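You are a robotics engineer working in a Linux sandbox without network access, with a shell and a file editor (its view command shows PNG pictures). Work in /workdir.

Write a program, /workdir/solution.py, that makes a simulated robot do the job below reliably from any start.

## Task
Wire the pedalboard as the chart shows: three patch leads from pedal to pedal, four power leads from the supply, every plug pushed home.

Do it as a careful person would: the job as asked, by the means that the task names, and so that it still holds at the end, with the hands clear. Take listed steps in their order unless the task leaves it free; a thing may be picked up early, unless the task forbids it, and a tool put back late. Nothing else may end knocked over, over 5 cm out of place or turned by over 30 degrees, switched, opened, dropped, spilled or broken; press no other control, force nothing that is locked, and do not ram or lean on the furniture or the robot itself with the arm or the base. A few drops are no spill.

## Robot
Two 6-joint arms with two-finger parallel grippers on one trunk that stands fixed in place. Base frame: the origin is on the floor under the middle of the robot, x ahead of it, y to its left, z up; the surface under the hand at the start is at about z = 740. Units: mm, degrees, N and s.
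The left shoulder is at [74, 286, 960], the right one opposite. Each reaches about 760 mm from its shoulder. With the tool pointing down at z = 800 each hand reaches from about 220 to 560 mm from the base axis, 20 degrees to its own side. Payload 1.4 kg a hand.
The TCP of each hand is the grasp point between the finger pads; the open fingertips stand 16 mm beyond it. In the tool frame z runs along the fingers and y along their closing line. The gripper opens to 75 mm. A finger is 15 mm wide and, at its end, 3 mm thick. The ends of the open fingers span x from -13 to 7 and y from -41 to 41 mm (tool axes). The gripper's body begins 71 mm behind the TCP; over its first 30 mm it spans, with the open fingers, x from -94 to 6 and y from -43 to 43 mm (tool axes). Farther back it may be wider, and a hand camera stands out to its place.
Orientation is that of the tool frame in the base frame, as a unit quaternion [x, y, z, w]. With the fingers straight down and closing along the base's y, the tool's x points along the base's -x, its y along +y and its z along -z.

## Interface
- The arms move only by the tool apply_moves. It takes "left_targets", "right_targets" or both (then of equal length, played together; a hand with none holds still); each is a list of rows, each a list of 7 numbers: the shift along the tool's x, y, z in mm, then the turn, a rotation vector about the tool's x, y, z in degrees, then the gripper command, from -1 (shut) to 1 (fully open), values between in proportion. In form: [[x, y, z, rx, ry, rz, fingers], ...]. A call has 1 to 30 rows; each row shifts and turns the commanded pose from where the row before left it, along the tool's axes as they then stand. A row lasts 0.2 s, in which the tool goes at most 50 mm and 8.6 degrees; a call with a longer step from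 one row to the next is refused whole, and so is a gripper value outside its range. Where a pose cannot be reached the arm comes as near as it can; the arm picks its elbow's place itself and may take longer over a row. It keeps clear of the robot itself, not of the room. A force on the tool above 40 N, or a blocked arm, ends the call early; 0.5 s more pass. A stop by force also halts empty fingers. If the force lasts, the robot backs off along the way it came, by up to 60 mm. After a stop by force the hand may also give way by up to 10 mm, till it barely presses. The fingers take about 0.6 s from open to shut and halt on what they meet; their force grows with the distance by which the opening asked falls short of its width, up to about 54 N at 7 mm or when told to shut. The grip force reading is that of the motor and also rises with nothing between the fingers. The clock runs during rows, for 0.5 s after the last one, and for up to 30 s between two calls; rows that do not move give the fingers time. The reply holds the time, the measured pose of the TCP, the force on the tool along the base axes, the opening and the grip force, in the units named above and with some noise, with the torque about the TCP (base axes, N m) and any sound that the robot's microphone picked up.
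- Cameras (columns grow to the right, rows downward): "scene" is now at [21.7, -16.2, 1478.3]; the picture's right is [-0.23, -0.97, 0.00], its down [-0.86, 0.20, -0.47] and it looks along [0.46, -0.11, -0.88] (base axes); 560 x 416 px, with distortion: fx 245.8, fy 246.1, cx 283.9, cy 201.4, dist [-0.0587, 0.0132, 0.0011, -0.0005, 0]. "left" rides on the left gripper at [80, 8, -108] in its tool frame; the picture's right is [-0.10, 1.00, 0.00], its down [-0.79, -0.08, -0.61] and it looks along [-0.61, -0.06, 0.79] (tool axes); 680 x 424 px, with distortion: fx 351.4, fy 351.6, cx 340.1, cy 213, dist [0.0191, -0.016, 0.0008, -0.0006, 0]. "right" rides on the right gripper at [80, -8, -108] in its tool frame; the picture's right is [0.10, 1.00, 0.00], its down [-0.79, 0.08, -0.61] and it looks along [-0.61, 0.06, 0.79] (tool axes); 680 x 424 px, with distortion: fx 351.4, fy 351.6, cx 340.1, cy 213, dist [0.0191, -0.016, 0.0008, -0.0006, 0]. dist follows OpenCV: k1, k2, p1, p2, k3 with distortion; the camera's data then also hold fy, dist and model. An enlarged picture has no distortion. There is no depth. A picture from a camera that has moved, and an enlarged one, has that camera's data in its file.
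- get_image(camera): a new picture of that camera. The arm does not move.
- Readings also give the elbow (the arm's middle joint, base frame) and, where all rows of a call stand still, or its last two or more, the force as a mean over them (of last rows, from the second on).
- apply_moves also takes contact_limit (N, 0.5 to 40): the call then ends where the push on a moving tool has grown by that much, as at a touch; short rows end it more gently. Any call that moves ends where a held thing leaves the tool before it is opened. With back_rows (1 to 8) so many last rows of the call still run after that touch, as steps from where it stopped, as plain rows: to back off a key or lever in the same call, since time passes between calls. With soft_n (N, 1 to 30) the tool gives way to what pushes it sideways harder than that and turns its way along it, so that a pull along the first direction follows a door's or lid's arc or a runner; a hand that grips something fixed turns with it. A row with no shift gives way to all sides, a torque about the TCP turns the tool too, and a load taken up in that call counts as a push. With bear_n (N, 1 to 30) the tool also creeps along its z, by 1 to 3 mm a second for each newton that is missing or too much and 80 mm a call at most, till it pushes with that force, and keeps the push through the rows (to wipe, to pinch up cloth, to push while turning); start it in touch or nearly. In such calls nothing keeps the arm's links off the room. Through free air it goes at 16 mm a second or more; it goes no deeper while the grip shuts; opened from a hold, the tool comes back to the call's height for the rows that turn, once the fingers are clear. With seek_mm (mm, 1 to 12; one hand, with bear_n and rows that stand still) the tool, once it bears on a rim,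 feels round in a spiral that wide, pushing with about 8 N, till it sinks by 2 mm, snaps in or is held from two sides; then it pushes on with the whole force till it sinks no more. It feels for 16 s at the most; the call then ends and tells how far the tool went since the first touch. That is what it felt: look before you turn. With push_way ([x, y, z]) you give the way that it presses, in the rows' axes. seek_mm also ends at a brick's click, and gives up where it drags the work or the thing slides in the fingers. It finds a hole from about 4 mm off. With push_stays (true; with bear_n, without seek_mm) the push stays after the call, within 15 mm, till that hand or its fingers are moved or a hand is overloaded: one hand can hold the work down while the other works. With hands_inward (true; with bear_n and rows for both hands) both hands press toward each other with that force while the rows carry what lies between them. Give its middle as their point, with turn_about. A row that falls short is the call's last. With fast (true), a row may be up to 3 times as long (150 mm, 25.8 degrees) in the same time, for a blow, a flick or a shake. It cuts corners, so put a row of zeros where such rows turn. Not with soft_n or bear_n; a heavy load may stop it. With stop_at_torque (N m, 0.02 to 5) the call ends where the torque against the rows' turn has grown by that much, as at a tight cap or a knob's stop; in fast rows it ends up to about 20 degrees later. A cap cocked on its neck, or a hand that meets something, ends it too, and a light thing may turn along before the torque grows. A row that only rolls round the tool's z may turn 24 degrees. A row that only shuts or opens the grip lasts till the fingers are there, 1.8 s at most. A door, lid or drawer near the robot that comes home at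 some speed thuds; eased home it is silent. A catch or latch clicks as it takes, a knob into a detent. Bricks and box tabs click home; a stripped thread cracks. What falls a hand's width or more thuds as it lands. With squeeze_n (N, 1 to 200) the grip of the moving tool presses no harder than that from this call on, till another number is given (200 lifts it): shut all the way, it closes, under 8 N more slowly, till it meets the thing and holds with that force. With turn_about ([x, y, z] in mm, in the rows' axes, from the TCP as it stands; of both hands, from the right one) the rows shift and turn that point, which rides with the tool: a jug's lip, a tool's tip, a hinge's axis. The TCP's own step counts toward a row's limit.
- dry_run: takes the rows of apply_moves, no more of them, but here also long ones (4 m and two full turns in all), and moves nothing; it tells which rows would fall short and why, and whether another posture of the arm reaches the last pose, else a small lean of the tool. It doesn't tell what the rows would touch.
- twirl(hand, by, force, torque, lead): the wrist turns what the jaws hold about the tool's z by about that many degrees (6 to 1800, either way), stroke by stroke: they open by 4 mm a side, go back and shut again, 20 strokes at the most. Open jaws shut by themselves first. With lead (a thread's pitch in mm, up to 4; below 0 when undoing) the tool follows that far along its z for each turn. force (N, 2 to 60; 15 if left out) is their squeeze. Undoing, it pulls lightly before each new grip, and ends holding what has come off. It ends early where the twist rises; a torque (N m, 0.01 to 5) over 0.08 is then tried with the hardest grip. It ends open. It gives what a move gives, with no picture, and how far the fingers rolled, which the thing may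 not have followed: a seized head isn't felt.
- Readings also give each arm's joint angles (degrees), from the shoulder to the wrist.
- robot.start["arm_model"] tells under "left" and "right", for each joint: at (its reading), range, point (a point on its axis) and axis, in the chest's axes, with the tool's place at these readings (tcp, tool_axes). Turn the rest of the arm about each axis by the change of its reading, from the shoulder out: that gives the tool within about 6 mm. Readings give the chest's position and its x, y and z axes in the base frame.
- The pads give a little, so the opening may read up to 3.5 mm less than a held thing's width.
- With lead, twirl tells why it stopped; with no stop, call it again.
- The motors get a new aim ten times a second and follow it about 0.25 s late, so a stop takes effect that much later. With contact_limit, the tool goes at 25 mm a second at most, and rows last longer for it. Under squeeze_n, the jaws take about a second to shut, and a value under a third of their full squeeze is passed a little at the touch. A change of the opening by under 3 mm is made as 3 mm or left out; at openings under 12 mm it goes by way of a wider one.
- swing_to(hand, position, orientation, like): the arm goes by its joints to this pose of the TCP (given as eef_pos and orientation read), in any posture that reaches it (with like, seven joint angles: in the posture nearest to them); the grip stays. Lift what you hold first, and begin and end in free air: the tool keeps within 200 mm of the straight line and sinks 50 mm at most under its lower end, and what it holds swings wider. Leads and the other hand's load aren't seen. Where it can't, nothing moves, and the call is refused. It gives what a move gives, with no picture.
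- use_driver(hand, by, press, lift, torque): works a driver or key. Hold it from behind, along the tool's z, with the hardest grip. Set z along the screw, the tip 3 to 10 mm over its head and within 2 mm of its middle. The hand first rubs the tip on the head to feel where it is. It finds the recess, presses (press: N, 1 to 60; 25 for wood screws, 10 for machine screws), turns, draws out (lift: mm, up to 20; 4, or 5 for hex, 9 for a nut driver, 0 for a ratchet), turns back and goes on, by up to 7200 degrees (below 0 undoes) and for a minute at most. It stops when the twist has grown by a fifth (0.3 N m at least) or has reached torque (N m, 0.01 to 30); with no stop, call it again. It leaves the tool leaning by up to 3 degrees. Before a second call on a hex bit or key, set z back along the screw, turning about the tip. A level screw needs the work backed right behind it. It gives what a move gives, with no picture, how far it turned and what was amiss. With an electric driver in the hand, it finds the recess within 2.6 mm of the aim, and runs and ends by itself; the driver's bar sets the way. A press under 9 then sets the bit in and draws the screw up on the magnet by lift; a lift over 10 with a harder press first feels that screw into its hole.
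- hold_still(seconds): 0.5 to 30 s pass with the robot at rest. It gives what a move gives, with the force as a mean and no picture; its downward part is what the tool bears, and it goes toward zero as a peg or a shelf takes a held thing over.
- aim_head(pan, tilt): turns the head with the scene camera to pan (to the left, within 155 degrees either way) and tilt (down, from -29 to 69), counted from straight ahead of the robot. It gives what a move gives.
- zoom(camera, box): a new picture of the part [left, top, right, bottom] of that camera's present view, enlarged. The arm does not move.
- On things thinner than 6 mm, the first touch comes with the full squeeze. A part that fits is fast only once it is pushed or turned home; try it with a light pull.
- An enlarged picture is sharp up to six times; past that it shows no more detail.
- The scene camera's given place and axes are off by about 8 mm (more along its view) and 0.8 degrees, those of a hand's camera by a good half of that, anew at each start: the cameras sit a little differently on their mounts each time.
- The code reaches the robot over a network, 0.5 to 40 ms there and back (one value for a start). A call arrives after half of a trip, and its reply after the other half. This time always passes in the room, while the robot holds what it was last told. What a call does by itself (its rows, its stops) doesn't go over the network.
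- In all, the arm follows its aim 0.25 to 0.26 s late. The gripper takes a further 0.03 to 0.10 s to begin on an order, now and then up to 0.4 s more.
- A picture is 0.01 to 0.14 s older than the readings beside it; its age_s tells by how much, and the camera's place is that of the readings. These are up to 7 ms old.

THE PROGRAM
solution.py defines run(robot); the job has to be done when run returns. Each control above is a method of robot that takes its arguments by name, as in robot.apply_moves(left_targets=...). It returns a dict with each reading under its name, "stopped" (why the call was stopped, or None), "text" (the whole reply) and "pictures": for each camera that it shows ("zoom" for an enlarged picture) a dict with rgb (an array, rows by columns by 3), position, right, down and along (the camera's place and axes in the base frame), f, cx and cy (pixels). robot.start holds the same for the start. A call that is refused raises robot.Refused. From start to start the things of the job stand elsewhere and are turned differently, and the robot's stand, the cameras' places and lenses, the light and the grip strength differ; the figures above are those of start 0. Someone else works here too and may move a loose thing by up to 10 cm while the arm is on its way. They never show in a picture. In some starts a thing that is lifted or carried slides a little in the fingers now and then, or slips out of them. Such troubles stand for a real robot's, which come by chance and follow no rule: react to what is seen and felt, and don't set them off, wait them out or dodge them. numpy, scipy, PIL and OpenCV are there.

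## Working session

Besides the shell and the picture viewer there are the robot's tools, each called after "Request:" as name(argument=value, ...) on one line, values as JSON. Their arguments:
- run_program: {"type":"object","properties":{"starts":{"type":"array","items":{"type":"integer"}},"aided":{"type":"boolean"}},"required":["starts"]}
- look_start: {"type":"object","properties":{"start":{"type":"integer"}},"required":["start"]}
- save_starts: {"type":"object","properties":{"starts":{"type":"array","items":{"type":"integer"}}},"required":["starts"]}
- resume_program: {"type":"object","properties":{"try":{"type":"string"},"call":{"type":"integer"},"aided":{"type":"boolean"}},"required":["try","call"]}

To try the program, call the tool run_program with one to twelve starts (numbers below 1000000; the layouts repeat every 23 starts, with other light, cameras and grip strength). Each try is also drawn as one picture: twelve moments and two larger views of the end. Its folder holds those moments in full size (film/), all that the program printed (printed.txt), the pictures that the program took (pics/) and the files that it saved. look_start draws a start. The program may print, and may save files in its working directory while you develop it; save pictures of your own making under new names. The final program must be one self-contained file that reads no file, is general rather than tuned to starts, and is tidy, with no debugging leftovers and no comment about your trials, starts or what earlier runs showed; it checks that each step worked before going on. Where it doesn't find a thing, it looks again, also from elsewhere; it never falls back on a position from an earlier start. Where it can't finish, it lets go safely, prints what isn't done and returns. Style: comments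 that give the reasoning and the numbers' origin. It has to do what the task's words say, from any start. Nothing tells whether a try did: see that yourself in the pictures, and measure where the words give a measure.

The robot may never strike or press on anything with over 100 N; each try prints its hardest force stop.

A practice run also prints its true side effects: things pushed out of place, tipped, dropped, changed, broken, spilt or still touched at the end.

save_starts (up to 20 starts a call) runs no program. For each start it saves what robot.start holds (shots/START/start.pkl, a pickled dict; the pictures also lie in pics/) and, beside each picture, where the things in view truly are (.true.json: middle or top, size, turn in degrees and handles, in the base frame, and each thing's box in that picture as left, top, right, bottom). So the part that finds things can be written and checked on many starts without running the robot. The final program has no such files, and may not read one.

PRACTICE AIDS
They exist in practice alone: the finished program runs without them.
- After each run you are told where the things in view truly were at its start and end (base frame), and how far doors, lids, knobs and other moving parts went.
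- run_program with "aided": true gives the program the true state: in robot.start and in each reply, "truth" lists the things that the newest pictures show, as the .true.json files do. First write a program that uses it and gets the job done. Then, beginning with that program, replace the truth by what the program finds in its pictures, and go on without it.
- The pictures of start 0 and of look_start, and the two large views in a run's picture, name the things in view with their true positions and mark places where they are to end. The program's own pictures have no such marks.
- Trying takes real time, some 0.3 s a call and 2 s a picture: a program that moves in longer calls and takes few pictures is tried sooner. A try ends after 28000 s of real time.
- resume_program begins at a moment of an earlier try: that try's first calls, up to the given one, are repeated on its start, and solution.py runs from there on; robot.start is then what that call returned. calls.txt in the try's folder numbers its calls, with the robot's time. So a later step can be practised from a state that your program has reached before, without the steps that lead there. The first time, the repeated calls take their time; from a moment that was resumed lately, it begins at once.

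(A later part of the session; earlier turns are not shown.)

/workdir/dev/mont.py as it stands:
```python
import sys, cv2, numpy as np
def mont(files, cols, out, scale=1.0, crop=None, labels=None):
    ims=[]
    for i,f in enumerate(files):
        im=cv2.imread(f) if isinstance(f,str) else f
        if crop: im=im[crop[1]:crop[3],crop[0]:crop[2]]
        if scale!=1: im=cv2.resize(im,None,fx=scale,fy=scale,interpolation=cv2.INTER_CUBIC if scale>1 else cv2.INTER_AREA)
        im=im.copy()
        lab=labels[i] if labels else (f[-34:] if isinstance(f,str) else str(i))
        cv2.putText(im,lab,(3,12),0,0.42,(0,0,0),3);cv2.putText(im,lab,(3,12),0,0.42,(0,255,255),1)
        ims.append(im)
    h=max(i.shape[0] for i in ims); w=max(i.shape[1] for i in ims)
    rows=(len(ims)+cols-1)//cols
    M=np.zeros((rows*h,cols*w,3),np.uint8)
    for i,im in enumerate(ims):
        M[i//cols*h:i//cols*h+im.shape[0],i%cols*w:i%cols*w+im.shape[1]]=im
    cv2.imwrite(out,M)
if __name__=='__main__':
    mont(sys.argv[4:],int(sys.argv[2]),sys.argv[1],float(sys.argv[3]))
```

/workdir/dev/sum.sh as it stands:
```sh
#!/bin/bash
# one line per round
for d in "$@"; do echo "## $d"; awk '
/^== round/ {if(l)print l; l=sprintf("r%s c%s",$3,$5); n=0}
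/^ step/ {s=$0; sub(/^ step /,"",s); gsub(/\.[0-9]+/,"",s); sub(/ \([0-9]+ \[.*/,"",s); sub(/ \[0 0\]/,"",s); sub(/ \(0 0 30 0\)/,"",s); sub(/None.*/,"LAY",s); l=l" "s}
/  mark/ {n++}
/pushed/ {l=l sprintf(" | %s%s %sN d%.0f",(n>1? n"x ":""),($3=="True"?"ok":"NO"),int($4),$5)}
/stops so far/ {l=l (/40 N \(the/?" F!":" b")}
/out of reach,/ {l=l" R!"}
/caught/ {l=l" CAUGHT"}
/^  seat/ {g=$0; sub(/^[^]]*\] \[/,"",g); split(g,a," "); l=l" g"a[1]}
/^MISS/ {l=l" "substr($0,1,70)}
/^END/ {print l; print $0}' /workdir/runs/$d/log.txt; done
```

Request:
run_program(starts=[25,34,27,29,30,33,35,36,39,42,43,45])

```text
start 25: the program ran to its end; ended at 1579 s after 1085 calls; force stops 1, the hardest at 40 N; side effects: none; picture: runs/047_start25/film.png
truly, at the start (base frame, mm): orange patch lead middle [235.0, 128.0, 743.0]; orange patch plug middle [204.0, 226.0, 746.0], turned -142.0 degrees; orange patch plug middle [266.0, 30.0, 746.0], turned -142.0 degrees; orange patch lead middle [234.0, -231.0, 747.0]; orange patch plug middle [257.0, -131.0, 746.0], turned 168.0 degrees; orange patch plug middle [218.0, -333.0, 747.0], turned -14.0 degrees; blue patch lead middle [237.0, -167.0, 743.0]; blue patch plug middle [217.0, 12.0, 746.0], turned -156.0 degrees; blue patch plug middle [256.0, -346.0, 746.0], turned -158.0 degrees; black power lead middle [347.0, -5.0, 742.0]; black power plug middle [327.0, 146.0, 745.0], turned -163.0 degrees; black power plug middle [366.0, -156.0, 745.0], turned -165.0 degrees; white power lead middle [330.0, -181.0, 742.0]; white power plug middle [328.0, -72.0, 745.0], turned -166.0 degrees; white power plug middle [333.0, -290.0, 745.0], turned -167.0 degrees; white power lead middle [371.0, 137.0, 742.0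]
truly, at the end (base frame, mm): orange patch lead middle [338.0, 142.0, 771.0]; orange patch plug middle [399.0, 109.0, 781.0], turned 88.0 degrees; orange patch plug middle [399.0, 154.0, 781.0], turned -96.0 degrees; orange patch lead middle [330.0, -247.0, 776.0]; orange patch plug middle [395.0, -226.0, 781.0], turned 88.0 degrees; orange patch plug middle [394.0, -271.0, 781.0], turned 90.0 degrees; blue patch lead middle [331.0, -49.0, 774.0]; blue patch plug middle [398.0, 48.0, 781.0], turned -88.0 degrees; blue patch plug middle [395.0, -164.0, 781.0], turned -91.0 degrees; black power lead middle [324.0, 93.0, 775.0]; black power plug middle [390.0, -13.0, 781.0], turned 102.0 degrees; black power plug middle [392.0, 185.0, 781.0], turned 89.0 degrees; white power lead middle [330.0, -126.0, 766.0]; white power plug middle [388.0, -195.0, 781.0], turned 96.0 degrees; white power plug middle [366.0, -52.0, 746.0], turned 103.0 degrees; white power lead middle [338.0, 18.0, 769.0]
Once more, for it no longer lies where it was seen
Once more, for it no longer lies where it was seen
Once more, for it no longer lies where it was seen
Once more, for the fingers closed at 0.0 mm, not on the plug alone
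Once more, for the fingers closed at 0.0 mm, not on the plug alone
Once more, for the fingers closed at 0.0 mm, not on the plug alone
Not done: supply 3
calls 1085 real 3271

start 34: the program ran to its end; ended at 1317 s after 884 calls; force stops 0; side effects: none; picture: runs/047_start34/film.png
truly, at the start (base frame, mm): orange patch lead middle [364.0, 171.0, 745.0]; orange patch plug middle [336.0, 270.0, 746.0], turned 8.0 degrees; orange patch plug middle [394.0, 72.0, 747.0], turned -123.0 degrees; orange patch lead middle [360.0, -116.0, 743.0]; orange patch plug middle [352.0, -14.0, 746.0], turned -155.0 degrees; orange patch plug middle [367.0, -219.0, 746.0], turned -155.0 degrees; blue patch lead middle [294.0, -38.0, 743.0]; blue patch plug middle [295.0, 141.0, 746.0], turned -162.0 degrees; blue patch plug middle [293.0, -218.0, 746.0], turned -162.0 degrees; black power lead middle [395.0, 96.0, 742.0]; black power plug middle [403.0, 247.0, 745.0], turned -173.0 degrees; black power plug middle [386.0, -56.0, 745.0], turned -175.0 degrees; white power lead middle [402.0, -240.0, 742.0]; white power plug middle [411.0, -131.0, 745.0], turned -172.0 degrees; white power plug middle [393.0, -348.0, 745.0], turned -173.0 degrees; white power lead middle [491.0, 179.0, 742.0]
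truly, at the end (base frame, mm): orange patch lead middle [499.0, -272.0, 775.0]; orange patch plug middle [560.0, -247.0, 781.0], turned 94.0 degrees; orange patch plug middle [567.0, -291.0, 781.0], turned -86.0 degrees; orange patch lead middle [440.0, 102.0, 775.0]; orange patch plug middle [508.0, 85.0, 781.0], turned 98.0 degrees; orange patch plug middle [501.0, 128.0, 781.0], turned -95.0 degrees; blue patch lead middle [468.0, -74.0, 776.0]; blue patch plug middle [518.0, 24.0, 781.0], turned -73.0 degrees; blue patch plug middle [551.0, -186.0, 781.0], turned -109.0 degrees; black power lead middle [441.0, 59.0, 769.0]; black power plug middle [489.0, 158.0, 781.0], turned -30.0 degrees; black power plug middle [520.0, -38.0, 781.0], turned -82.0 degrees; white power lead middle [496.0, -152.0, 781.0]; white power plug middle [529.0, -97.0, 781.0], turned -81.0 degrees; white power plug middle [548.0, -218.0, 781.0], turned -95.0 degrees; white power lead middle [462.0, -16.0, 774.0]
Once more, for its cable has caught on something
All seven leads are in.
calls 884 real 2405

start 27: the program ran to its end; ended at 1002 s after 678 calls; force stops 0; side effects: none; picture: runs/047_start27/film.png
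truly, at the start (base frame, mm): orange patch lead middle [277.0, 165.0, 743.0]; orange patch plug middle [282.0, 268.0, 746.0], turned -162.0 degrees; orange patch plug middle [272.0, 62.0, 746.0], turned -162.0 degrees; orange patch lead middle [314.0, -151.0, 743.0]; orange patch plug middle [308.0, -48.0, 746.0], turned -156.0 degrees; orange patch plug middle [320.0, -254.0, 746.0], turned -156.0 degrees; blue patch lead middle [253.0, -1.0, 743.0]; blue patch plug middle [238.0, 178.0, 746.0], turned -157.0 degrees; blue patch plug middle [267.0, -180.0, 746.0], turned -157.0 degrees; black power lead middle [354.0, 119.0, 742.0]; black power plug middle [340.0, 270.0, 745.0], turned -165.0 degrees; black power plug middle [368.0, -32.0, 745.0], turned -163.0 degrees; white power lead middle [405.0, -226.0, 743.0]; white power plug middle [448.0, -126.0, 746.0], turned -114.0 degrees; white power plug middle [361.0, -326.0, 745.0], turned 172.0 degrees; white power lead middle [392.0, 129.0, 744.0]
truly, at the end (base frame, mm): orange patch lead middle [427.0, 184.0, 775.0]; orange patch plug middle [491.0, 203.0, 781.0], turned 76.0 degrees; orange patch plug middle [492.0, 158.0, 781.0], turned -89.0 degrees; orange patch lead middle [443.0, -194.0, 774.0]; orange patch plug middle [506.0, -177.0, 781.0], turned -83.0 degrees; orange patch plug middle [508.0, -221.0, 781.0], turned 107.0 degrees; blue patch lead middle [415.0, -3.0, 766.0]; blue patch plug middle [495.0, 97.0, 781.0], turned -81.0 degrees; blue patch plug middle [504.0, -115.0, 781.0], turned -129.0 degrees; black power lead middle [424.0, 138.0, 772.0]; black power plug middle [482.0, 233.0, 781.0], turned -178.0 degrees; black power plug middle [490.0, 36.0, 781.0], turned -88.0 degrees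; white power lead middle [442.0, -82.0, 776.0]; white power plug middle [492.0, -24.0, 781.0], turned -88.0 degrees; white power plug middle [498.0, -146.0, 781.0], turned 105.0 degrees; white power lead middle [439.0, 66.0, 783.0]
All seven leads are in.
calls 678 real 1844

start 29: the program ran to its end; ended at 1056 s after 717 calls; force stops 1, the hardest at 40 N; side effects: none; picture: runs/047_start29/film.png
truly, at the start (base frame, mm): orange patch lead middle [299.0, 124.0, 743.0]; orange patch plug middle [293.0, 227.0, 746.0], turned -156.0 degrees; orange patch plug middle [305.0, 21.0, 746.0], turned -156.0 degrees; orange patch lead middle [294.0, -198.0, 743.0]; orange patch plug middle [297.0, -95.0, 746.0], turned -161.0 degrees; orange patch plug middle [291.0, -301.0, 746.0], turned -161.0 degrees; blue patch lead middle [247.0, -37.0, 743.0]; blue patch plug middle [241.0, 143.0, 746.0], turned -160.0 degrees; blue patch plug middle [253.0, -216.0, 746.0], turned -159.0 degrees; black power lead middle [350.0, 106.0, 742.0]; black power plug middle [349.0, 258.0, 745.0], turned -170.0 degrees; black power plug middle [350.0, -46.0, 745.0], turned -170.0 degrees; white power lead middle [332.0, -218.0, 742.0]; white power plug middle [328.0, -109.0, 745.0], turned -165.0 degrees; white power plug middle [337.0, -327.0, 745.0], turned -166.0 degrees; white power lead middle [434.0, 175.0, 742.0]
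truly, at the end (base frame, mm): orange patch lead middle [403.0, 184.0, 775.0]; orange patch plug middle [465.0, 206.0, 781.0], turned 78.0 degrees; orange patch plug middle [470.0, 162.0, 781.0], turned -85.0 degrees; orange patch lead middle [442.0, -192.0, 775.0]; orange patch plug middle [504.0, -172.0, 781.0], turned 46.0 degrees; orange patch plug middle [509.0, -216.0, 781.0], turned 107.0 degrees; blue patch lead middle [403.0, -3.0, 767.0]; blue patch plug middle [476.0, 101.0, 781.0], turned -41.0 degrees; blue patch plug middle [498.0, -110.0, 781.0], turned 152.0 degrees; black power lead middle [401.0, 140.0, 770.0]; black power plug middle [455.0, 236.0, 781.0], turned -57.0 degrees; black power plug middle [475.0, 39.0, 781.0], turned -85.0 degrees; white power lead middle [435.0, -81.0, 774.0]; white power plug middle [494.0, -142.0, 781.0], turned 50.0 degrees; white power plug middle [481.0, -21.0, 781.0], turned 97.0 degrees; white power lead middle [420.0, 72.0, 777.0]
All seven leads are in.
calls 717 real 1909

start 30: the program ran to its end; ended at 1526 s after 994 calls; force stops 0; side effects: none; picture: runs/047_start30/film.png
truly, at the start (base frame, mm): orange patch lead middle [301.0, 280.0, 743.0]; orange patch plug middle [318.0, 382.0, 746.0], turned -84.0 degrees; orange patch plug middle [283.0, 179.0, 747.0], turned 134.0 degrees; orange patch lead middle [332.0, -20.0, 743.0]; orange patch plug middle [332.0, 83.0, 746.0], turned -160.0 degrees; orange patch plug middle [332.0, -123.0, 746.0], turned -160.0 degrees; blue patch lead middle [262.0, 191.0, 743.0]; blue patch plug middle [246.0, 370.0, 746.0], turned -159.0 degrees; blue patch plug middle [277.0, 12.0, 746.0], turned -157.0 degrees; black power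 lead middle [436.0, 126.0, 742.0]; black power plug middle [447.0, 278.0, 745.0], turned -174.0 degrees; black power plug middle [425.0, -25.0, 745.0], turned -174.0 degrees; white power lead middle [326.0, -98.0, 744.0]; white power plug middle [363.0, 4.0, 745.0], turned -176.0 degrees; white power plug middle [297.0, -204.0, 745.0], turned -179.0 degrees; white power lead middle [396.0, 276.0, 742.0]
truly, at the end (base frame, mm): orange patch lead middle [446.0, 314.0, 768.0]; orange patch plug middle [507.0, 323.0, 781.0], turned 78.0 degrees; orange patch plug middle [504.0, 278.0, 781.0], turned 89.0 degrees; orange patch lead middle [418.0, -68.0, 776.0]; orange patch plug middle [483.0, -57.0, 781.0], turned 75.0 degrees; orange patch plug middle [480.0, -101.0, 781.0], turned 91.0 degrees; blue patch lead middle [411.0, 125.0, 765.0]; blue patch plug middle [500.0, 216.0, 781.0], turned -80.0 degrees; blue patch plug middle [487.0, 5.0, 781.0], turned 106.0 degrees; black power lead middle [431.0, 268.0, 772.0]; black power plug middle [502.0, 354.0, 781.0], turned 79.0 degrees; black power plug middle [488.0, 156.0, 781.0], turned -96.0 degrees; white power lead middle [428.0, 38.0, 776.0]; white power plug middle [478.0, -25.0, 781.0], turned -43.0 degrees; white power plug middle [485.0, 96.0, 781.0], turned 86.0 degrees; white power lead middle [439.0, 197.0, 777.0]
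Once more, for it no longer lies where it was seen
Once more, for it no longer lies where it was seen
Once more, for it no longer lies where it was seen
Once more, for it no longer lies where it was seen
Once more, for it no longer lies where it was seen
Once more, for a finger came down on something
Once more, for the fingers closed at 0.0 mm, not on the plug alone
All seven leads are in.
calls 994 real 3262

start 33: the program ran to its end; ended at 1080 s after 730 calls; force stops 0; side effects: none; picture: runs/047_start33/film.png
truly, at the start (base frame, mm): orange patch lead middle [315.0, 180.0, 745.0]; orange patch plug middle [317.0, 283.0, 746.0], turned -11.0 degrees; orange patch plug middle [314.0, 77.0, 747.0], turned -133.0 degrees; orange patch lead middle [277.0, -186.0, 749.0]; orange patch plug middle [244.0, -89.0, 746.0], turned -141.0 degrees; orange patch plug middle [310.0, -284.0, 746.0], turned -65.0 degrees; blue patch lead middle [272.0, -11.0, 743.0]; blue patch plug middle [271.0, 169.0, 746.0], turned -162.0 degrees; blue patch plug middle [273.0, -191.0, 746.0], turned -152.0 degrees; black power lead middle [331.0, 101.0, 742.0]; black power plug middle [348.0, 252.0, 745.0], turned -47.0 degrees; black power plug middle [313.0, -50.0, 745.0], turned -175.0 degrees; white power lead middle [338.0, -251.0, 742.0]; white power plug middle [333.0, -142.0, 745.0], turned -164.0 degrees; white power plug middle [343.0, -359.0, 745.0], turned -166.0 degrees; white power lead middle [370.0, 133.0, 742.0]
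truly, at the end (base frame, mm): orange patch lead middle [428.0, 162.0, 775.0]; orange patch plug middle [493.0, 172.0, 781.0], turned 72.0 degrees; orange patch plug middle [489.0, 128.0, 781.0], turned -98.0 degrees; orange patch lead middle [394.0, -216.0, 781.0]; orange patch plug middle [459.0, -207.0, 781.0], turned -95.0 degrees; orange patch plug middle [456.0, -251.0, 781.0], turned -107.0 degrees; blue patch lead middle [391.0, -23.0, 766.0]; blue patch plug middle [483.0, 66.0, 781.0], turned -88.0 degrees; blue patch plug middle [465.0, -145.0, 781.0], turned -158.0 degrees; black power lead middle [416.0, 119.0, 771.0]; black power plug middle [488.0, 203.0, 781.0], turned 38.0 degrees; black power plug middle [471.0, 6.0, 781.0], turned -97.0 degrees; white power lead middle [408.0, -104.0, 774.0]; white power plug middle [454.0, -175.0, 781.0], turned 69.0 degrees; white power plug middle [465.0, -54.0, 781.0], turned 86.0 degrees; white power lead middle [422.0, 48.0, 776.0]
All seven leads are in.
calls 730 real 1957

start 35: the program ran to its end; ended at 1271 s after 858 calls; force stops 1, the hardest at 40 N; side effects: none; picture: runs/047_start35/film.png
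truly, at the start (base frame, mm): orange patch lead middle [268.0, 303.0, 743.0]; orange patch plug middle [257.0, 405.0, 746.0], turned -153.0 degrees; orange patch plug middle [279.0, 200.0, 746.0], turned -153.0 degrees; orange patch lead middle [261.0, -47.0, 743.0]; orange patch plug middle [280.0, 54.0, 746.0], turned -170.0 degrees; orange patch plug middle [242.0, -148.0, 746.0], turned -170.0 degrees; blue patch lead middle [218.0, 216.0, 743.0]; blue patch plug middle [216.0, 396.0, 746.0], turned -161.0 degrees; blue patch plug middle [220.0, 36.0, 746.0], turned -161.0 degrees; black power lead middle [324.0, 257.0, 742.0]; black power plug middle [316.0, 409.0, 745.0], turned -167.0 degrees; black power plug middle [336.0, 105.0, 745.0], turned -166.0 degrees; white power lead middle [324.0, -59.0, 742.0]; white power plug middle [324.0, 50.0, 745.0], turned -167.0 degrees; white power plug middle [324.0, -168.0, 745.0], turned -168.0 degrees; white power lead middle [356.0, 329.0, 742.0]
truly, at the end (base frame, mm): orange patch lead middle [371.0, 346.0, 772.0]; orange patch plug middle [435.0, 357.0, 781.0], turned -84.0 degrees; orange patch plug middle [433.0, 312.0, 781.0], turned 95.0 degrees; orange patch lead middle [347.0, -36.0, 776.0]; orange patch plug middle [413.0, -23.0, 781.0], turned 57.0 degrees; orange patch plug middle [410.0, -67.0, 781.0], turned -97.0 degrees; blue patch lead middle [338.0, 157.0, 763.0]; blue patch plug middle [429.0, 251.0, 781.0], turned -93.0 degrees; blue patch plug middle [416.0, 39.0, 781.0], turned -101.0 degrees; black power lead middle [383.0, 304.0, 775.0]; black power plug middle [418.0, 190.0, 781.0], turned 47.0 degrees; black power plug middle [421.0, 381.0, 761.0], turned 74.0 degrees; white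 power lead middle [358.0, 78.0, 776.0]; white power plug middle [414.0, 130.0, 782.0], turned -94.0 degrees; white power plug middle [407.0, 9.0, 781.0], turned 164.0 degrees; white power lead middle [367.0, 230.0, 773.0]
Once more, for the fingers closed at 0.0 mm, not on the plug alone
Once more, for the fingers closed at 0.0 mm, not on the plug alone
Once more, for its cable no longer lies where it was seen
Once more, for its cable no longer lies where it was seen
Once more, for its cable no longer lies where it was seen
Once more, for its cable no longer lies where it was seen
Once more, for its cable no longer lies where it was seen
Once more, for its cable no longer lies where it was seen
Once more, for its cable no longer lies where it was seen
Once more, for its cable no longer lies where it was seen
Once more, for its cable no longer lies where it was seen
Once more, for its cable no longer lies where it was seen
Once more, for its cable no longer lies where it was seen
Once more, for its cable no longer lies where it was seen
Once more, for its cable no longer lies where it was seen
Once more, for its cable no longer lies where it was seen
Once more, for its cable no longer lies where it was seen
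Once more, for its cable no longer lies where it was seen
Stopped: debug stop
Not done: DRIVE 9V
calls 858 real 2263

start 36: the program ran to its end; ended at 1389 s after 905 calls; force stops 0; side effects: none; picture: runs/047_start36/film.png
truly, at the start (base frame, mm): orange patch lead middle [285.0, 314.0, 743.0]; orange patch plug middle [265.0, 416.0, 746.0], turned -148.0 degrees; orange patch plug middle [304.0, 213.0, 746.0], turned -149.0 degrees; orange patch lead middle [297.0, -72.0, 743.0]; orange patch plug middle [317.0, 29.0, 746.0], turned -170.0 degrees; orange patch plug middle [277.0, -173.0, 746.0], turned -171.0 degrees; blue patch lead middle [264.0, 119.0, 743.0]; blue patch plug middle [261.0, 298.0, 746.0], turned -161.0 degrees; blue patch plug middle [268.0, -61.0, 746.0], turned -160.0 degrees; black power lead middle [393.0, 193.0, 745.0]; black power plug middle [363.0, 341.0, 745.0], turned -119.0 degrees; black power plug middle [444.0, 48.0, 745.0], turned -167.0 degrees; white power lead middle [371.0, -77.0, 742.0]; white power plug middle [377.0, 31.0, 745.0], turned -170.0 degrees; white power plug middle [365.0, -186.0, 745.0], turned -172.0 degrees; white power lead middle [425.0, 310.0, 742.0]
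truly, at the end (base frame, mm): orange patch lead middle [411.0, 316.0, 775.0]; orange patch plug middle [474.0, 328.0, 781.0], turned 77.0 degrees; orange patch plug middle [474.0, 284.0, 781.0], turned 100.0 degrees; orange patch lead middle [408.0, -68.0, 776.0]; orange patch plug middle [473.0, -52.0, 781.0], turned 68.0 degrees; orange patch plug middle [472.0, -96.0, 781.0], turned -97.0 degrees; blue patch lead middle [388.0, 124.0, 770.0]; blue patch plug middle [474.0, 222.0, 781.0], turned 4.0 degrees; blue patch plug middle [473.0, 10.0, 781.0], turned 122.0 degrees; black power lead middle [399.0, 261.0, 781.0]; black power plug middle [466.0, 161.0, 781.0], turned 89.0 degrees; black power plug middle [467.0, 359.0, 781.0], turned 172.0 degrees; white power lead middle [415.0, 48.0, 774.0]; white power plug middle [466.0, 101.0, 781.0], turned -91.0 degrees; white power plug middle [466.0, -21.0, 781.0], turned -111.0 degrees; white power lead middle [418.0, 203.0, 779.0]
Once more, for it no longer lies where it was seen
Once more, for it no longer lies where it was seen
Once more, for its cable has caught on something
Once more, for its cable no longer lies where it was seen
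All seven leads are in.
calls 905 real 2537

start 39: the program ran to its end; ended at 1397 s after 918 calls; force stops 0; side effects: none; picture: runs/047_start39/film.png
truly, at the start (base frame, mm): orange patch lead middle [241.0, 179.0, 743.0]; orange patch plug middle [234.0, 282.0, 746.0], turned -155.0 degrees; orange patch plug middle [248.0, 76.0, 746.0], turned -156.0 degrees; orange patch lead middle [265.0, -208.0, 743.0]; orange patch plug middle [263.0, -105.0, 746.0], turned -158.0 degrees; orange patch plug middle [266.0, -311.0, 746.0], turned -158.0 degrees; blue patch lead middle [217.0, -63.0, 743.0]; blue patch plug middle [208.0, 117.0, 746.0], turned -159.0 degrees; blue patch plug middle [226.0, -242.0, 746.0], turned -158.0 degrees; black power lead middle [302.0, 143.0, 742.0]; black power plug middle [275.0, 293.0, 745.0], turned -160.0 degrees; black power plug middle [328.0, -7.0, 745.0], turned -160.0 degrees; white power lead middle [329.0, -243.0, 742.0]; white power plug middle [323.0, -134.0, 745.0], turned -164.0 degrees; white power plug middle [335.0, -352.0, 745.0], turned -165.0 degrees; white power lead middle [360.0, 185.0, 742.0]
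truly, at the end (base frame, mm): orange patch lead middle [350.0, 172.0, 775.0]; orange patch plug middle [416.0, 149.0, 781.0], turned 95.0 degrees; orange patch plug middle [412.0, 193.0, 781.0], turned -99.0 degrees; orange patch lead middle [385.0, -205.0, 774.0]; orange patch plug middle [447.0, -185.0, 781.0], turned -84.0 degrees; orange patch plug middle [451.0, -229.0, 781.0], turned 110.0 degrees; blue patch lead middle [346.0, -21.0, 767.0]; blue patch plug middle [422.0, 87.0, 781.0], turned -31.0 degrees; blue patch plug middle [441.0, -123.0, 781.0], turned -88.0 degrees; black power lead middle [348.0, 116.0, 773.0]; black power plug middle [420.0, 26.0, 781.0], turned 96.0 degrees; black power plug middle [402.0, 223.0, 781.0], turned -162.0 degrees; white power lead middle [378.0, -94.0, 775.0]; white power plug middle [426.0, -33.0, 781.0], turned -85.0 degrees; white power plug middle [437.0, -155.0, 781.0], turned -92.0 degrees; white power lead middle [366.0, 60.0, 777.0]
Once more, for the fingers closed at 0.0 mm, not on the plug alone
All seven leads are in.
calls 918 real 2378

start 42: the program ran to its end; ended at 553 s after 336 calls; force stops 0; side effects: pb patch c b on the floor; picture: runs/047_start42/film.png
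truly, at the start (base frame, mm): orange patch lead middle [315.0, 174.0, 743.0]; orange patch plug middle [314.0, 277.0, 746.0], turned -158.0 degrees; orange patch plug middle [317.0, 71.0, 746.0], turned -158.0 degrees; orange patch lead middle [294.0, -169.0, 743.0]; orange patch plug middle [314.0, -68.0, 746.0], turned -170.0 degrees; orange patch plug middle [275.0, -270.0, 746.0], turned -170.0 degrees; blue patch lead middle [248.0, 14.0, 743.0]; blue patch plug middle [250.0, 194.0, 746.0], turned -163.0 degrees; blue patch plug middle [245.0, -165.0, 746.0], turned -162.0 degrees; black power lead middle [358.0, 193.0, 742.0]; black power plug middle [344.0, 345.0, 745.0], turned -165.0 degrees; black power plug middle [372.0, 42.0, 745.0], turned -165.0 degrees; white power lead middle [367.0, -122.0, 742.0]; white power plug middle [370.0, -13.0, 745.0], turned -169.0 degrees; white power plug middle [363.0, -231.0, 745.0], turned -170.0 degrees; white power lead middle [404.0, 218.0, 742.0]
truly, at the end (base frame, mm): orange patch lead middle [387.0, -135.0, 775.0]; orange patch plug middle [449.0, -169.0, 781.0], turned 51.0 degrees; orange patch plug middle [452.0, -125.0, 781.0], turned -111.0 degrees; orange patch lead middle [415.0, 244.0, 777.0]; orange patch plug middle [476.0, 210.0, 781.0], turned 91.0 degrees; orange patch plug middle [479.0, 254.0, 781.0], turned -141.0 degrees; black power lead middle [362.0, 195.0, 742.0]; black power plug middle [336.0, 345.0, 745.0], turned -169.0 degrees; black power plug middle [373.0, 44.0, 746.0], turned 1.0 degrees; white power lead middle [367.0, -122.0, 742.0]; white power plug middle [370.0, -13.0, 745.0], turned -169.0 degrees; white power plug middle [363.0, -231.0, 745.0], turned -170.0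 degrees; white power lead middle [413.0, 221.0, 742.0]; white power plug middle [401.0, 331.0, 746.0], turned 13.0 degrees; white power plug middle [412.0, 112.0, 746.0], turned -2.0 degrees; black power lead middle [325.0, 30.0, 746.0]
Once more, for out of the left arm's reach
No loose plug can be taken.
Not done: PHASE OUT, DELAY IN, DRIVE 9V, supply 1, PHASE 9V, supply 2, supply 3, DELAY 9V, supply 4, REVERB 9V
calls 336 real 1301

start 43: the program ran to its end; ended at 1242 s after 816 calls; force stops 1, the hardest at 40 N; side effects: none; picture: runs/047_start43/film.png
truly, at the start (base frame, mm): orange patch lead middle [299.0, 186.0, 743.0]; orange patch plug middle [312.0, 288.0, 746.0], turned -166.0 degrees; orange patch plug middle [287.0, 84.0, 746.0], turned -166.0 degrees; orange patch lead middle [298.0, -113.0, 743.0]; orange patch plug middle [298.0, -10.0, 746.0], turned -159.0 degrees; orange patch plug middle [298.0, -216.0, 746.0], turned -159.0 degrees; blue patch lead middle [270.0, 72.0, 743.0]; blue patch plug middle [276.0, 252.0, 746.0], turned -164.0 degrees; blue patch plug middle [265.0, -108.0, 746.0], turned -163.0 degrees; black power lead middle [358.0, 169.0, 742.0]; black power plug middle [362.0, 321.0, 745.0], turned -172.0 degrees; black power plug middle [353.0, 17.0, 745.0], turned -171.0 degrees; white power lead middle [348.0, -159.0, 742.0]; white power plug middle [365.0, -51.0, 745.0], turned -176.0 degrees; white power plug middle [330.0, -266.0, 745.0], turned -177.0 degrees; white power lead middle [430.0, 212.0, 742.0]
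truly, at the end (base frame, mm): orange patch lead middle [443.0, 214.0, 776.0]; orange patch plug middle [507.0, 230.0, 781.0], turned 77.0 degrees; orange patch plug middle [507.0, 186.0, 781.0], turned -91.0 degrees; orange patch lead middle [442.0, -165.0, 774.0]; orange patch plug middle [506.0, -150.0, 781.0], turned -86.0 degrees; orange patch plug middle [506.0, -194.0, 781.0], turned 104.0 degrees; blue patch lead middle [424.0, 30.0, 766.0]; blue patch plug middle [507.0, 124.0, 781.0], turned -65.0 degrees; blue patch plug middle [507.0, -88.0, 781.0], turned -107.0 degrees; black power lead middle [436.0, 171.0, 770.0]; black power plug middle [500.0, 261.0, 781.0], turned -12.0 degrees; black power plug middle [499.0, 63.0, 781.0], turned -91.0 degrees; white power lead middle [450.0, -50.0, 773.0]; white power plug middle [499.0, -119.0, 781.0], turned 63.0 degrees; white power plug middle [499.0, 3.0, 781.0], turned 91.0 degrees; white power lead middle [448.0, 101.0, 777.0]
Once more, for its cable no longer lies where it was seen
Once more, for the fingers closed at 0.0 mm, not on the plug alone
Once more, for the fingers closed at 0.0 mm, not on the plug alone
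All seven leads are in.
calls 816 real 2232

start 45: the program ran to its end; ended at 1098 s after 732 calls; force stops 0; side effects: none; picture: runs/047_start45/film.png
truly, at the start (base frame, mm): orange patch lead middle [304.0, 227.0, 743.0]; orange patch plug middle [309.0, 330.0, 746.0], turned -162.0 degrees; orange patch plug middle [300.0, 124.0, 746.0], turned -162.0 degrees; orange patch lead middle [310.0, -64.0, 743.0]; orange patch plug middle [312.0, 39.0, 746.0], turned -160.0 degrees; orange patch plug middle [308.0, -167.0, 746.0], turned -160.0 degrees; blue patch lead middle [248.0, 115.0, 743.0]; blue patch plug middle [245.0, 295.0, 746.0], turned -161.0 degrees; blue patch plug middle [250.0, -64.0, 746.0], turned -160.0 degrees; black power lead middle [385.0, 94.0, 745.0]; black power plug middle [382.0, 245.0, 745.0], turned -169.0 degrees; black power plug middle [412.0, -57.0, 745.0], turned -173.0 degrees; white power lead middle [330.0, -150.0, 742.0]; white power plug middle [338.0, -42.0, 745.0], turned -171.0 degrees; white power plug middle [322.0, -259.0, 745.0], turned -173.0 degrees; white power lead middle [398.0, 213.0, 742.0]
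truly, at the end (base frame, mm): orange patch lead middle [438.0, 256.0, 775.0]; orange patch plug middle [504.0, 267.0, 781.0], turned 61.0 degrees; orange patch plug middle [500.0, 223.0, 781.0], turned -122.0 degrees; orange patch lead middle [399.0, -118.0, 774.0]; orange patch plug middle [464.0, -111.0, 781.0], turned 59.0 degrees; orange patch plug middle [460.0, -155.0, 781.0], turned 93.0 degrees; blue patch lead middle [399.0, 75.0, 769.0]; blue patch plug middle [493.0, 161.0, 781.0], turned -74.0 degrees; blue patch plug middle [470.0, -49.0, 781.0], turned -124.0 degrees; black power lead middle [423.0, 212.0, 775.0]; black power plug middle [500.0, 298.0, 781.0], turned -65.0 degrees; black power plug middle [479.0, 102.0, 781.0], turned -97.0 degrees; white power lead middle [415.0, -7.0, 775.0]; white power plug middle [460.0, -79.0, 781.0], turned 37.0 degrees; white power plug middle [473.0, 42.0, 781.0], turned 84.0 degrees; white power lead middle [433.0, 142.0, 785.0]
Once more, for its cable has caught on something
All seven leads are in.
calls 732 real 2021
```

```bash
cd /workdir/dev; ./sum.sh 047_start25 047_start35 047_start42 047_start30 | cut -c1-170
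```

```text
## 047_start25
r1 c27 10 orange [-137 96] -72 left (0 0 30 2) DRIVE OUT | ok 10N d32
r2 c72 9 orange [-191 236] 170 left (180 0 -20 0) LAY
r3 c93 1 orange [-131 97] -114 left (0 0 30 2) PHASE IN  | ok 15N d33
r4 c133 12 orange [-142 -83] 77 right (0 0 20 0) DELAY OUT | ok 13N d33
r5 c174 14 orange [-195 -173] 180 right TUG 51 (180 0 -20 0) LAY
r6 c196 0 orange [-115 -291] -103 right (0 0 20 0) REVERB IN  | ok 10N d36
r7 c237 14 blue [-181 57] 96 right (0 -15 20 2) PHASE OUT | 2x ok 12N d32
r8 c287 5 blue [-176 -137] -95 left (0 -15 30 0) DELAY IN  | ok 12N d35
r9 c329 2 white [-71 -15] 90 right [10 0] DELAY 9V | ok 18N d10
r10 c376 0 white [-71 -11] 65 right [10 0] supply 3  MISS it no longer lies where it was seen
r11 c386 4 white [-71 -11] 65 right [10 0] supply 3  MISS it no longer lies where it was seen
r12 c393 8 white [-71 -11] 65 right [10 0] supply 3  MISS it no longer lies where it was seen
r13 c400 12 white [-71 -11] 65 right [10 0] supply 3  | NO 20N d14
r14 c440 g-3.5 MISS the fingers closed at 0.0 mm, not on the plug alone
r15 c456 13 white [-27 -5] 11 right supply 3  | NO 28N d7
r16 c499 g-3.5 MISS the fingers closed at 0.0 mm, not on the plug alone
r17 c514 9 white [-26 -5] 2 right supply 3  | NO 23N d10
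r18 c555 g-3.2 MISS the fingers closed at 0.0 mm, not on the plug alone
r19 c572 10 white [-24 -4] 3 right supply 3  b b | 4x NO 28N d-3 b b | 5x NO 28N d-6 b F! | 6x NO 28N d6 | 7x NO 23N d9
r20 c729 9 black [-32 -304] -88 right (0 15 30 0) supply 4 | ok 10N d12
r21 c778 5 black [-136 -216] -61 right (-8 0 30 0) [17 10] REVERB 9V  | ok 10N d12
r22 c815 10 white [-30 305] 89 left (-16 0 30 0) PHASE 9V | ok 10N d8
r23 c861 3 white [-157 12] -109 left [-0 -30] supply 2  | 4x ok 10N d9
r24 c933 19 black [-69 168] 99 right (0 15 30 0) [-43 -25] supply 1 | NO 14N d13
r25 c984 g-2.6 | ok 10N d11
r26 c1004 10 black [-143 138] 47 left (180 0 30 0) [30 0] LAY
r27 c1026 0 black [-101 287] 75 left DRIVE 9V  | ok 10N d11
r28 c1062 g0.2 g0.4 g0.3 g-0.8 g-1.1 g-1.1 g-0.7 g-0.3 g-0.3 g-0.2 g-1.2 g-0.5 g-0.7
r29 c1085
END calls 1085 t 1578.80 real 3270.87 cpu 88.54
## 047_start35
r1 c27 9 orange [-140 -109] 82 right (0 0 30 2) DELAY OUT | ok 10N d32
r2 c69 4 orange [-179 -225] -148 left (0 0 30 2) REVERB IN  | NO 10N d23
r3 c108 g-11.6 | ok 13N d29
r4 c128 9 orange [-150 58] -81 left PHASE IN | ok 10N d31
r5 c168 3 orange [-180 229] 151 left (-16 0 20 0) DRIVE OUT  | ok 10N d34
r6 c212 12 blue [-199 -108] -86 left (0 -15 30 0) DELAY IN | ok 10N d31
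r7 c250 2 blue [-213 140] 108 left (0 -15 30 0) PHASE OUT  | ok 13N d34
r8 c293 5 black [-51 0] 90 right REVERB 9V | ok 10N d11
r9 c341 9 black [-88 -48] 68 right [26 15] supply 4  | 3x NO 28N d9
r10 c410 g8.4 MISS the fingers closed at 0.0 mm, not on the plug alone
r11 c428 1 black [-99 -4] 100 right [10 0] supply 4  F! | ok 18N d13
r12 c472 7 white [-78 291] 88 left supply 2 | ok 10N d8
r13 c517 1 white [-147 119] 87 left [10 0] PHASE 9V  | ok 10N d10
r14 c552 7 black [-92 187] 114 left [-50 0] supply 1 | ok 10N d12
r15 c600 6 black [-123 167] 38 left [10 -17] DRIVE 9V  | NO 18N d15
r16 c640 g-2.8 MISS the fingers closed at 0.0 mm, not on the plug alone
r17 c655 17 black [45 274] 22 left TUG 90 (0 25 30 0) LAY MISS its cable no longer lies where it was seen
r18 c662 23 black [45 275] 23 left TUG 90 (0 25 30 0) LAY MISS its cable no longer lies where it was seen
r19 c669 29 black [45 274] 22 left TUG 90 (0 25 30 0) LAY MISS its cable no longer lies where it was seen
r20 c676 34 white [-82 -318] -85 right (16 0 30 0) DELAY 9V | ok 10N d9
r21 c723 1 white [-176 -109] 96 right supply 3  | ok 18N d12
r22 c767 29 black [45 274] 22 left TUG 90 (0 25 30 0) LAY MISS its cable no longer lies where it was seen
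r23 c774 36 black [46 272] 20 left TUG 90 (0 25 30 0) LAY MISS its cable no longer lies where it was seen
r24 c781 42 black [46 272] 20 left TUG 90 (0 25 30 0) LAY MISS its cable no longer lies where it was seen
r25 c788 47 black [45 275] 22 left TUG 90 (0 25 30 0) LAY MISS its cable no longer lies where it was seen
r26 c795 54 black [45 275] 23 left TUG 90 (0 25 30 0) LAY MISS its cable no longer lies where it was seen
r27 c802 60 black [46 272] 20 left TUG 90 (0 25 30 0) LAY MISS its cable no longer lies where it was seen
r28 c809 66 black [45 275] 23 left TUG 90 (0 25 30 0) LAY MISS its cable no longer lies where it was seen
r29 c816 72 black [47 271] 20 left TUG 90 (0 25 30 0) LAY MISS its cable no longer lies where it was seen
r30 c823 78 black [45 275] 23 left TUG 90 (0 25 30 0) LAY MISS its cable no longer lies where it was seen
r31 c830 84 black [46 274] 22 left TUG 90 (0 25 30 0) LAY MISS its cable no longer lies where it was seen
r32 c837 90 black [47 271] 20 left TUG 90 (0 25 30 0) LAY MISS its cable no longer lies where it was seen
r33 c844 96 black [45 275] 23 left TUG 90 (0 25 30 0) LAY MISS its cable no longer lies where it was seen
r34 c851 102 black [45 275] 23 left TUG 90 (0 25 30 0) LAY MISS its cable no longer lies where it was seen
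r35 c858
END calls 858 t 1271.30 real 2263.11 cpu 96.10
## 047_start42
r1 c27 9 orange [-168 214] 93 right (0 15 30 0) REVERB IN | ok 10N d31
r2 c74 9 orange [-193 -197] 172 left (180 0 0 0) LAY
r3 c96 10 orange [-177 -147] 143 right (0 0 30 2) DELAY OUT  | ok 10N d33
r4 c137 15 orange [-167 -315] -96 left LAY MISS out of the left arm's reach
r5 c154 19 orange [-166 -315] -96 right (180 0 30 0) LAY
r6 c174 11 orange [-199 -299] -98 left DRIVE OUT | ok 15N d32
r7 c227 7 orange [-126 281] 82 left (180 0 20 0) LAY
r8 c249 8 orange [-169 153] -145 right (180 0 30 0) LAY
r9 c270 0 orange [-144 117] -123 left (0 0 20 0) PHASE IN  | ok 13N d31
r10 c314
END calls 336 t 553.30 real 1301.43 cpu 45.52
## 047_start30
r1 c27 8 blue [-264 233] 97 left PHASE OUT | ok 10N d30
r2 c68 3 blue [-220 -114] -104 left (0 0 30 2) DELAY IN  | NO 12N d22
r3 c105 g-9.7 | ok 15N d30
r4 c126 9 orange [-147 -234] -85 right (16 0 20 2) REVERB IN | ok 18N d33
r5 c171 0 orange [-181 -154] 147 right DELAY OUT  | ok 13N d32
r6 c217 10 orange [-215 65] -95 left PHASE IN | ok 10N d30
r7 c261 6 orange [-185 218] 157 left (180 0 30 0) LAY
r8 c280 2 orange [-163 256] 133 left (-8 0 20 0) DRIVE OUT  | ok 10N d33
r9 c323 3 black [-66 -251] -72 right REVERB 9V | ok 10N d10
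r10 c369 4 black [-190 -144] 74 right supply 4  | ok 10N d12
r11 c406 6 white [-113 268] 90 left PHASE 9V | ok 10N d7
r12 c448 0 white [-160 119] -77 left supply 2  MISS it no longer lies where it was seen
r13 c458 4 white [-160 119] -78 left supply 2  MISS it no longer lies where it was seen
r14 c465 8 white [-160 119] -78 left supply 2  MISS it no longer lies where it was seen
r15 c472 12 white [-160 119] -78 left supply 2  MISS it no longer lies where it was seen
r16 c479 14 white [-160 119] -78 right (180 0 45 0) LAY
r17 c499 2 white [-196 60] -134 left (16 0 30 0) supply 2  MISS it no longer lies where it was seen
r18 c507 6 white [-190 50] -166 right (180 0 20 0) LAY
r19 c527 1 white [-168 13] -127 left supply 2  | 6x NO 28N d9
r20 c633 g-4.0 | ok 13N d9
r21 c653 8 black [-60 164] 86 left (0 15 30 0) [-52 -30] DRIVE 9V MISS a finger came down on something
r22 c668 12 black [-60 164] 85 left (0 15 30 0) [-52 -30] DRIVE 9V | ok 10N d10
r23 c718 2 black [-200 105] -81 left supply 1  | ok 10N d11
r24 c761 20 white [-119 -158] 154 left (180 0 30 0) [-34 -20] LAY
r25 c781 8 white [-173 -70] 130 right DELAY 9V | ok 15N d9
r26 c827 4 white [-202 -105] 132 right supply 3  | 2x NO 28N d2
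r27 c889 g-2.1 MISS the fingers closed at 0.0 mm, not on the plug alone
r28 c907 14 white [-18 -16] 14 right TUG 45 (0 0 45 0) LAY
r29 c928 4 white [-165 -17] 113 right supply 3  | ok 15N d12
r30 c970 g0.1 g-0.2 g-0.4 g-0.0 g-0.3 g-0.1 g-1.3 g-0.3 g-0.2 g-1.8 g-0.3 g-1.4 g-0.4 g-0.0
r31 c994
END calls 994 t 1525.70 real 3261.64 cpu 85.21
```

```bash
cd /workdir/dev; R=/workdir/runs/047_start25; sed -n '/round 10 /,/round 11 /p;/round 13 /,/round 16 /p' $R/log.txt | grep -v ' lead \|settle\|    or' | cut -c1-200; python mont.py m1.png 2 1 $R/plan09.png $R/plan10.png $R/plan13.png $R/plan15.png $R/plan17.png $R/plan20.png
```

```text
== round 10 call 376 t 561.00 real 968.76
slid ([0.5 0.0 0.0] 0.02)
   <d043>
 step 0.85 white [-71.7 -11.5] 65.64 right (0.00 0.00 30.00 0.00) [10.0 0.0] supply 3 
  look right 14 [0.1 -0.2 0.0] [0.1 -0.1 0.1] res [0.1 -0.2 0.0] 2
  near ()
   <d044>
MISS it no longer lies where it was seen
== round 11 call 386 t 576.50 real 980.87
== round 13 call 400 t 601.90 real 1002.71
slid ([0.5 0.0 0.0] 0.01)
   <d049>
 step 12.94 white [-71.7 -11.5] 65.64 right (0.00 0.00 30.00 0.00) [10.0 0.0] supply 3 
  look right 14 [0.4 -0.3 0.2] [0.0 -0.1 0.0] res [0.4 -0.2 0.2] 2
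  near ()
   <d050>
   <d051>
  hover [-7.1 2.9 6.9] [-7.1 2.9 7.3] z 7.29 [-6.8 6.6 -7.7] 0.94
  down [0.2 0.5 -0.6] (-0.90 -0.90 3.40)
  grip 9.30 [-0.5 -0.0 0.3]
  lags (2)
  lags (4)
   <d052>
  hold [2.1 1.8 0.2] [0.0 -7.8 -0.6] 1.68 at [12.6 1.8 -12.2] 9.30
  lags (3 3)
  look right 22 [-0.5 -0.2 0.2] [0.1 0.0 0.0] res [-0.4 -0.2 0.1] 2
  target [0.4 -0.0 -0.1]
   <d053>
  hold [2.6 -0.1 0.9] [-0.0 -1.0 0.4] 2.00 at [14.2 1.7 -10.5] 9.30
     step -4 [-4.1 -0.2 -0.7]
     step -2.50 [-2.6 -1.0 -1.2]
     step -1 [-1.0 -0.4 0.2]
  mark 423
    F 1.50 [6.7 1.7 1.3] [0.3 -0.6 -0.0]
    F 1.50 [6.9 1.4 -0.5] [0.4 1.1 0.4]
    F 4.50 [6.7 1.0 -0.6] [0.4 1.3 0.5]
    F 7.50 [6.9 1.0 -0.7] [0.2 1.5 0.5]
  brace 48.00 0.00 5.00 40.00 give 0.59 apart 76.87 q [23.4 46.2 88.7 19.8 52.5 35.1] 1.73
    F 10.50 [6.9 1.0 -0.8] [0.5 1.5 0.8] [1.6 1.3 3.0]
    F 13.00 [7.2 0.6 -0.8] [0.6 1.1 0.8] [1.3 0.9 2.9]
    F 15.50 [7.5 0.9 -0.6] [0.6 1.1 0.8] [1.0 0.2 2.7]
    F 18.00 [8.4 -0.2 -0.0] [0.3 0.8 0.7] [1.1 0.4 2.3]
    F 20.50 [15.2 0.7 4.9] [0.0 -0.5 0.2] [0.9 0.2 2.6]
    F 1.50 [13.6 2.6 3.4] [0.2 0.5 0.7] [1.3 -0.1 2.7]
  pushed -15.03 False 20.50 13.59
    F 0 [13.5 2.5 3.3] [0.2 0.5 0.7] [1.3 -0.1 2.6]
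== round 14 call 440 t 666.20 real 1148.37
slid ([0.5 0.0 0.0] 0.01)
  look right 21 [-0.6 -0.1 -0.0] [0.0 0.0 0.1] res [-0.6 -0.1 -0.1] 3
  target [0.6 -0.0 0.1]
   <d054>
  seat supply 3 [-2.4 0.1 -0.9] [-3.5 0.0 0.0] [-9.9 -1.1 1.9] 0.89
  down [1.1 3.1 3.1] (-1.80 -0.50 -1.00)
  grip 0.00 [-0.2 -2.3 -3.0]
MISS the fingers closed at 0.0 mm, not on the plug alone
== round 15 call 456 t 686.20 real 1162.50
slid ([0.5 0.0 0.0] 0.01)
   <d055>
 step 13.09 white [-27.1 -5.9] 11.25 right (0.00 0.00 30.00 0.00) [0.0 0.0] supply 3 
  look right 15 [-0.5 0.4 -0.2] [0.0 0.1 0.1] res [-0.4 0.3 -0.2] 4
  near (([5.7 2.3] -7.90 1.01))
   <d056>
   <d057>
  hover [0.2 0.6 -1.2] [-2.2 -0.5 -0.8] z -0.80 [-17.4 -0.7 -4.6] 1.26
  down [-2.7 -0.7 -2.2] (-1.50 -1.20 1.60)
  grip 9.60 [3.2 1.0 2.3]
  lags (4)
   <d058>
  hold [2.8 1.2 4.3] [-0.1 11.1 0.1] 1.61 at [9.5 1.2 -10.2] 9.60
  lags (3 4)
  look right 20 [0.2 -0.5 -0.1] [0.0 0.0 -0.0] res [0.1 -0.4 -0.1] 1
  target [-0.1 0.5 0.1]
   <d059>
  hold [-5.1 -0.1 0.9] [-0.0 4.1 1.3] 1.83 at [4.2 1.1 -8.1] 9.60
     step -4 [-5.0 -1.2 -0.9]
     step -2.50 [-0.3 0.2 0.8]
     step -1 [-0.4 -0.1 -0.3]
  mark 479
    F 1.50 [6.3 2.0 2.5] [0.2 -0.8 -0.1]
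    F 1.50 [6.7 0.9 -0.6] [-0.5 0.0 0.4]
    F 4.50 [6.8 0.2 -1.1] [-0.5 0.2 0.4]
    F 7.50 [6.6 0.6 -1.5] [-0.6 0.4 0.7]
  brace 48.00 0.00 5.00 40.00 give 0.59 apart 76.38 q [23.4 46.2 88.7 19.8 52.5 35.1] 1.75
    F 10.50 [6.6 0.6 -2.3] [-0.5 0.8 0.7] [0.1 0.9 3.2]
    F 13.00 [7.5 0.0 -2.4] [-0.4 0.4 0.4] [0.7 1.9 2.2]
    F 15.50 [7.0 0.6 -3.3] [-0.7 0.8 0.7] [-0.4 1.1 2.5]
    F 18.00 [7.1 0.6 -3.0] [-0.8 0.9 0.6] [0.2 1.6 2.5]
    F 20.50 [7.7 0.2 -4.3] [-0.8 0.7 0.4] [0.7 2.2 2.3]
    F 23.00 [7.6 0.1 -5.2] [-0.8 0.7 0.5] [0.6 1.2 2.4]
    F 25.50 [6.8 0.5 -3.7] [-0.5 1.1 0.6] [0.0 1.5 2.4]
    F 28.00 [8.0 -1.1 -0.9] [-0.7 0.3 0.0] [-0.2 0.8 2.3]
    F 1.50 [7.4 0.8 -1.0] [-0.2 0.3 0.1] [-0.4 0.8 2.8]
  pushed -14.55 False 28.10 7.42
    F 0 [7.4 0.8 -1.0] [-0.2 0.3 0.1] [-0.3 0.8 2.8]
== round 16 call 499 t 760.40 real 1320.19
```

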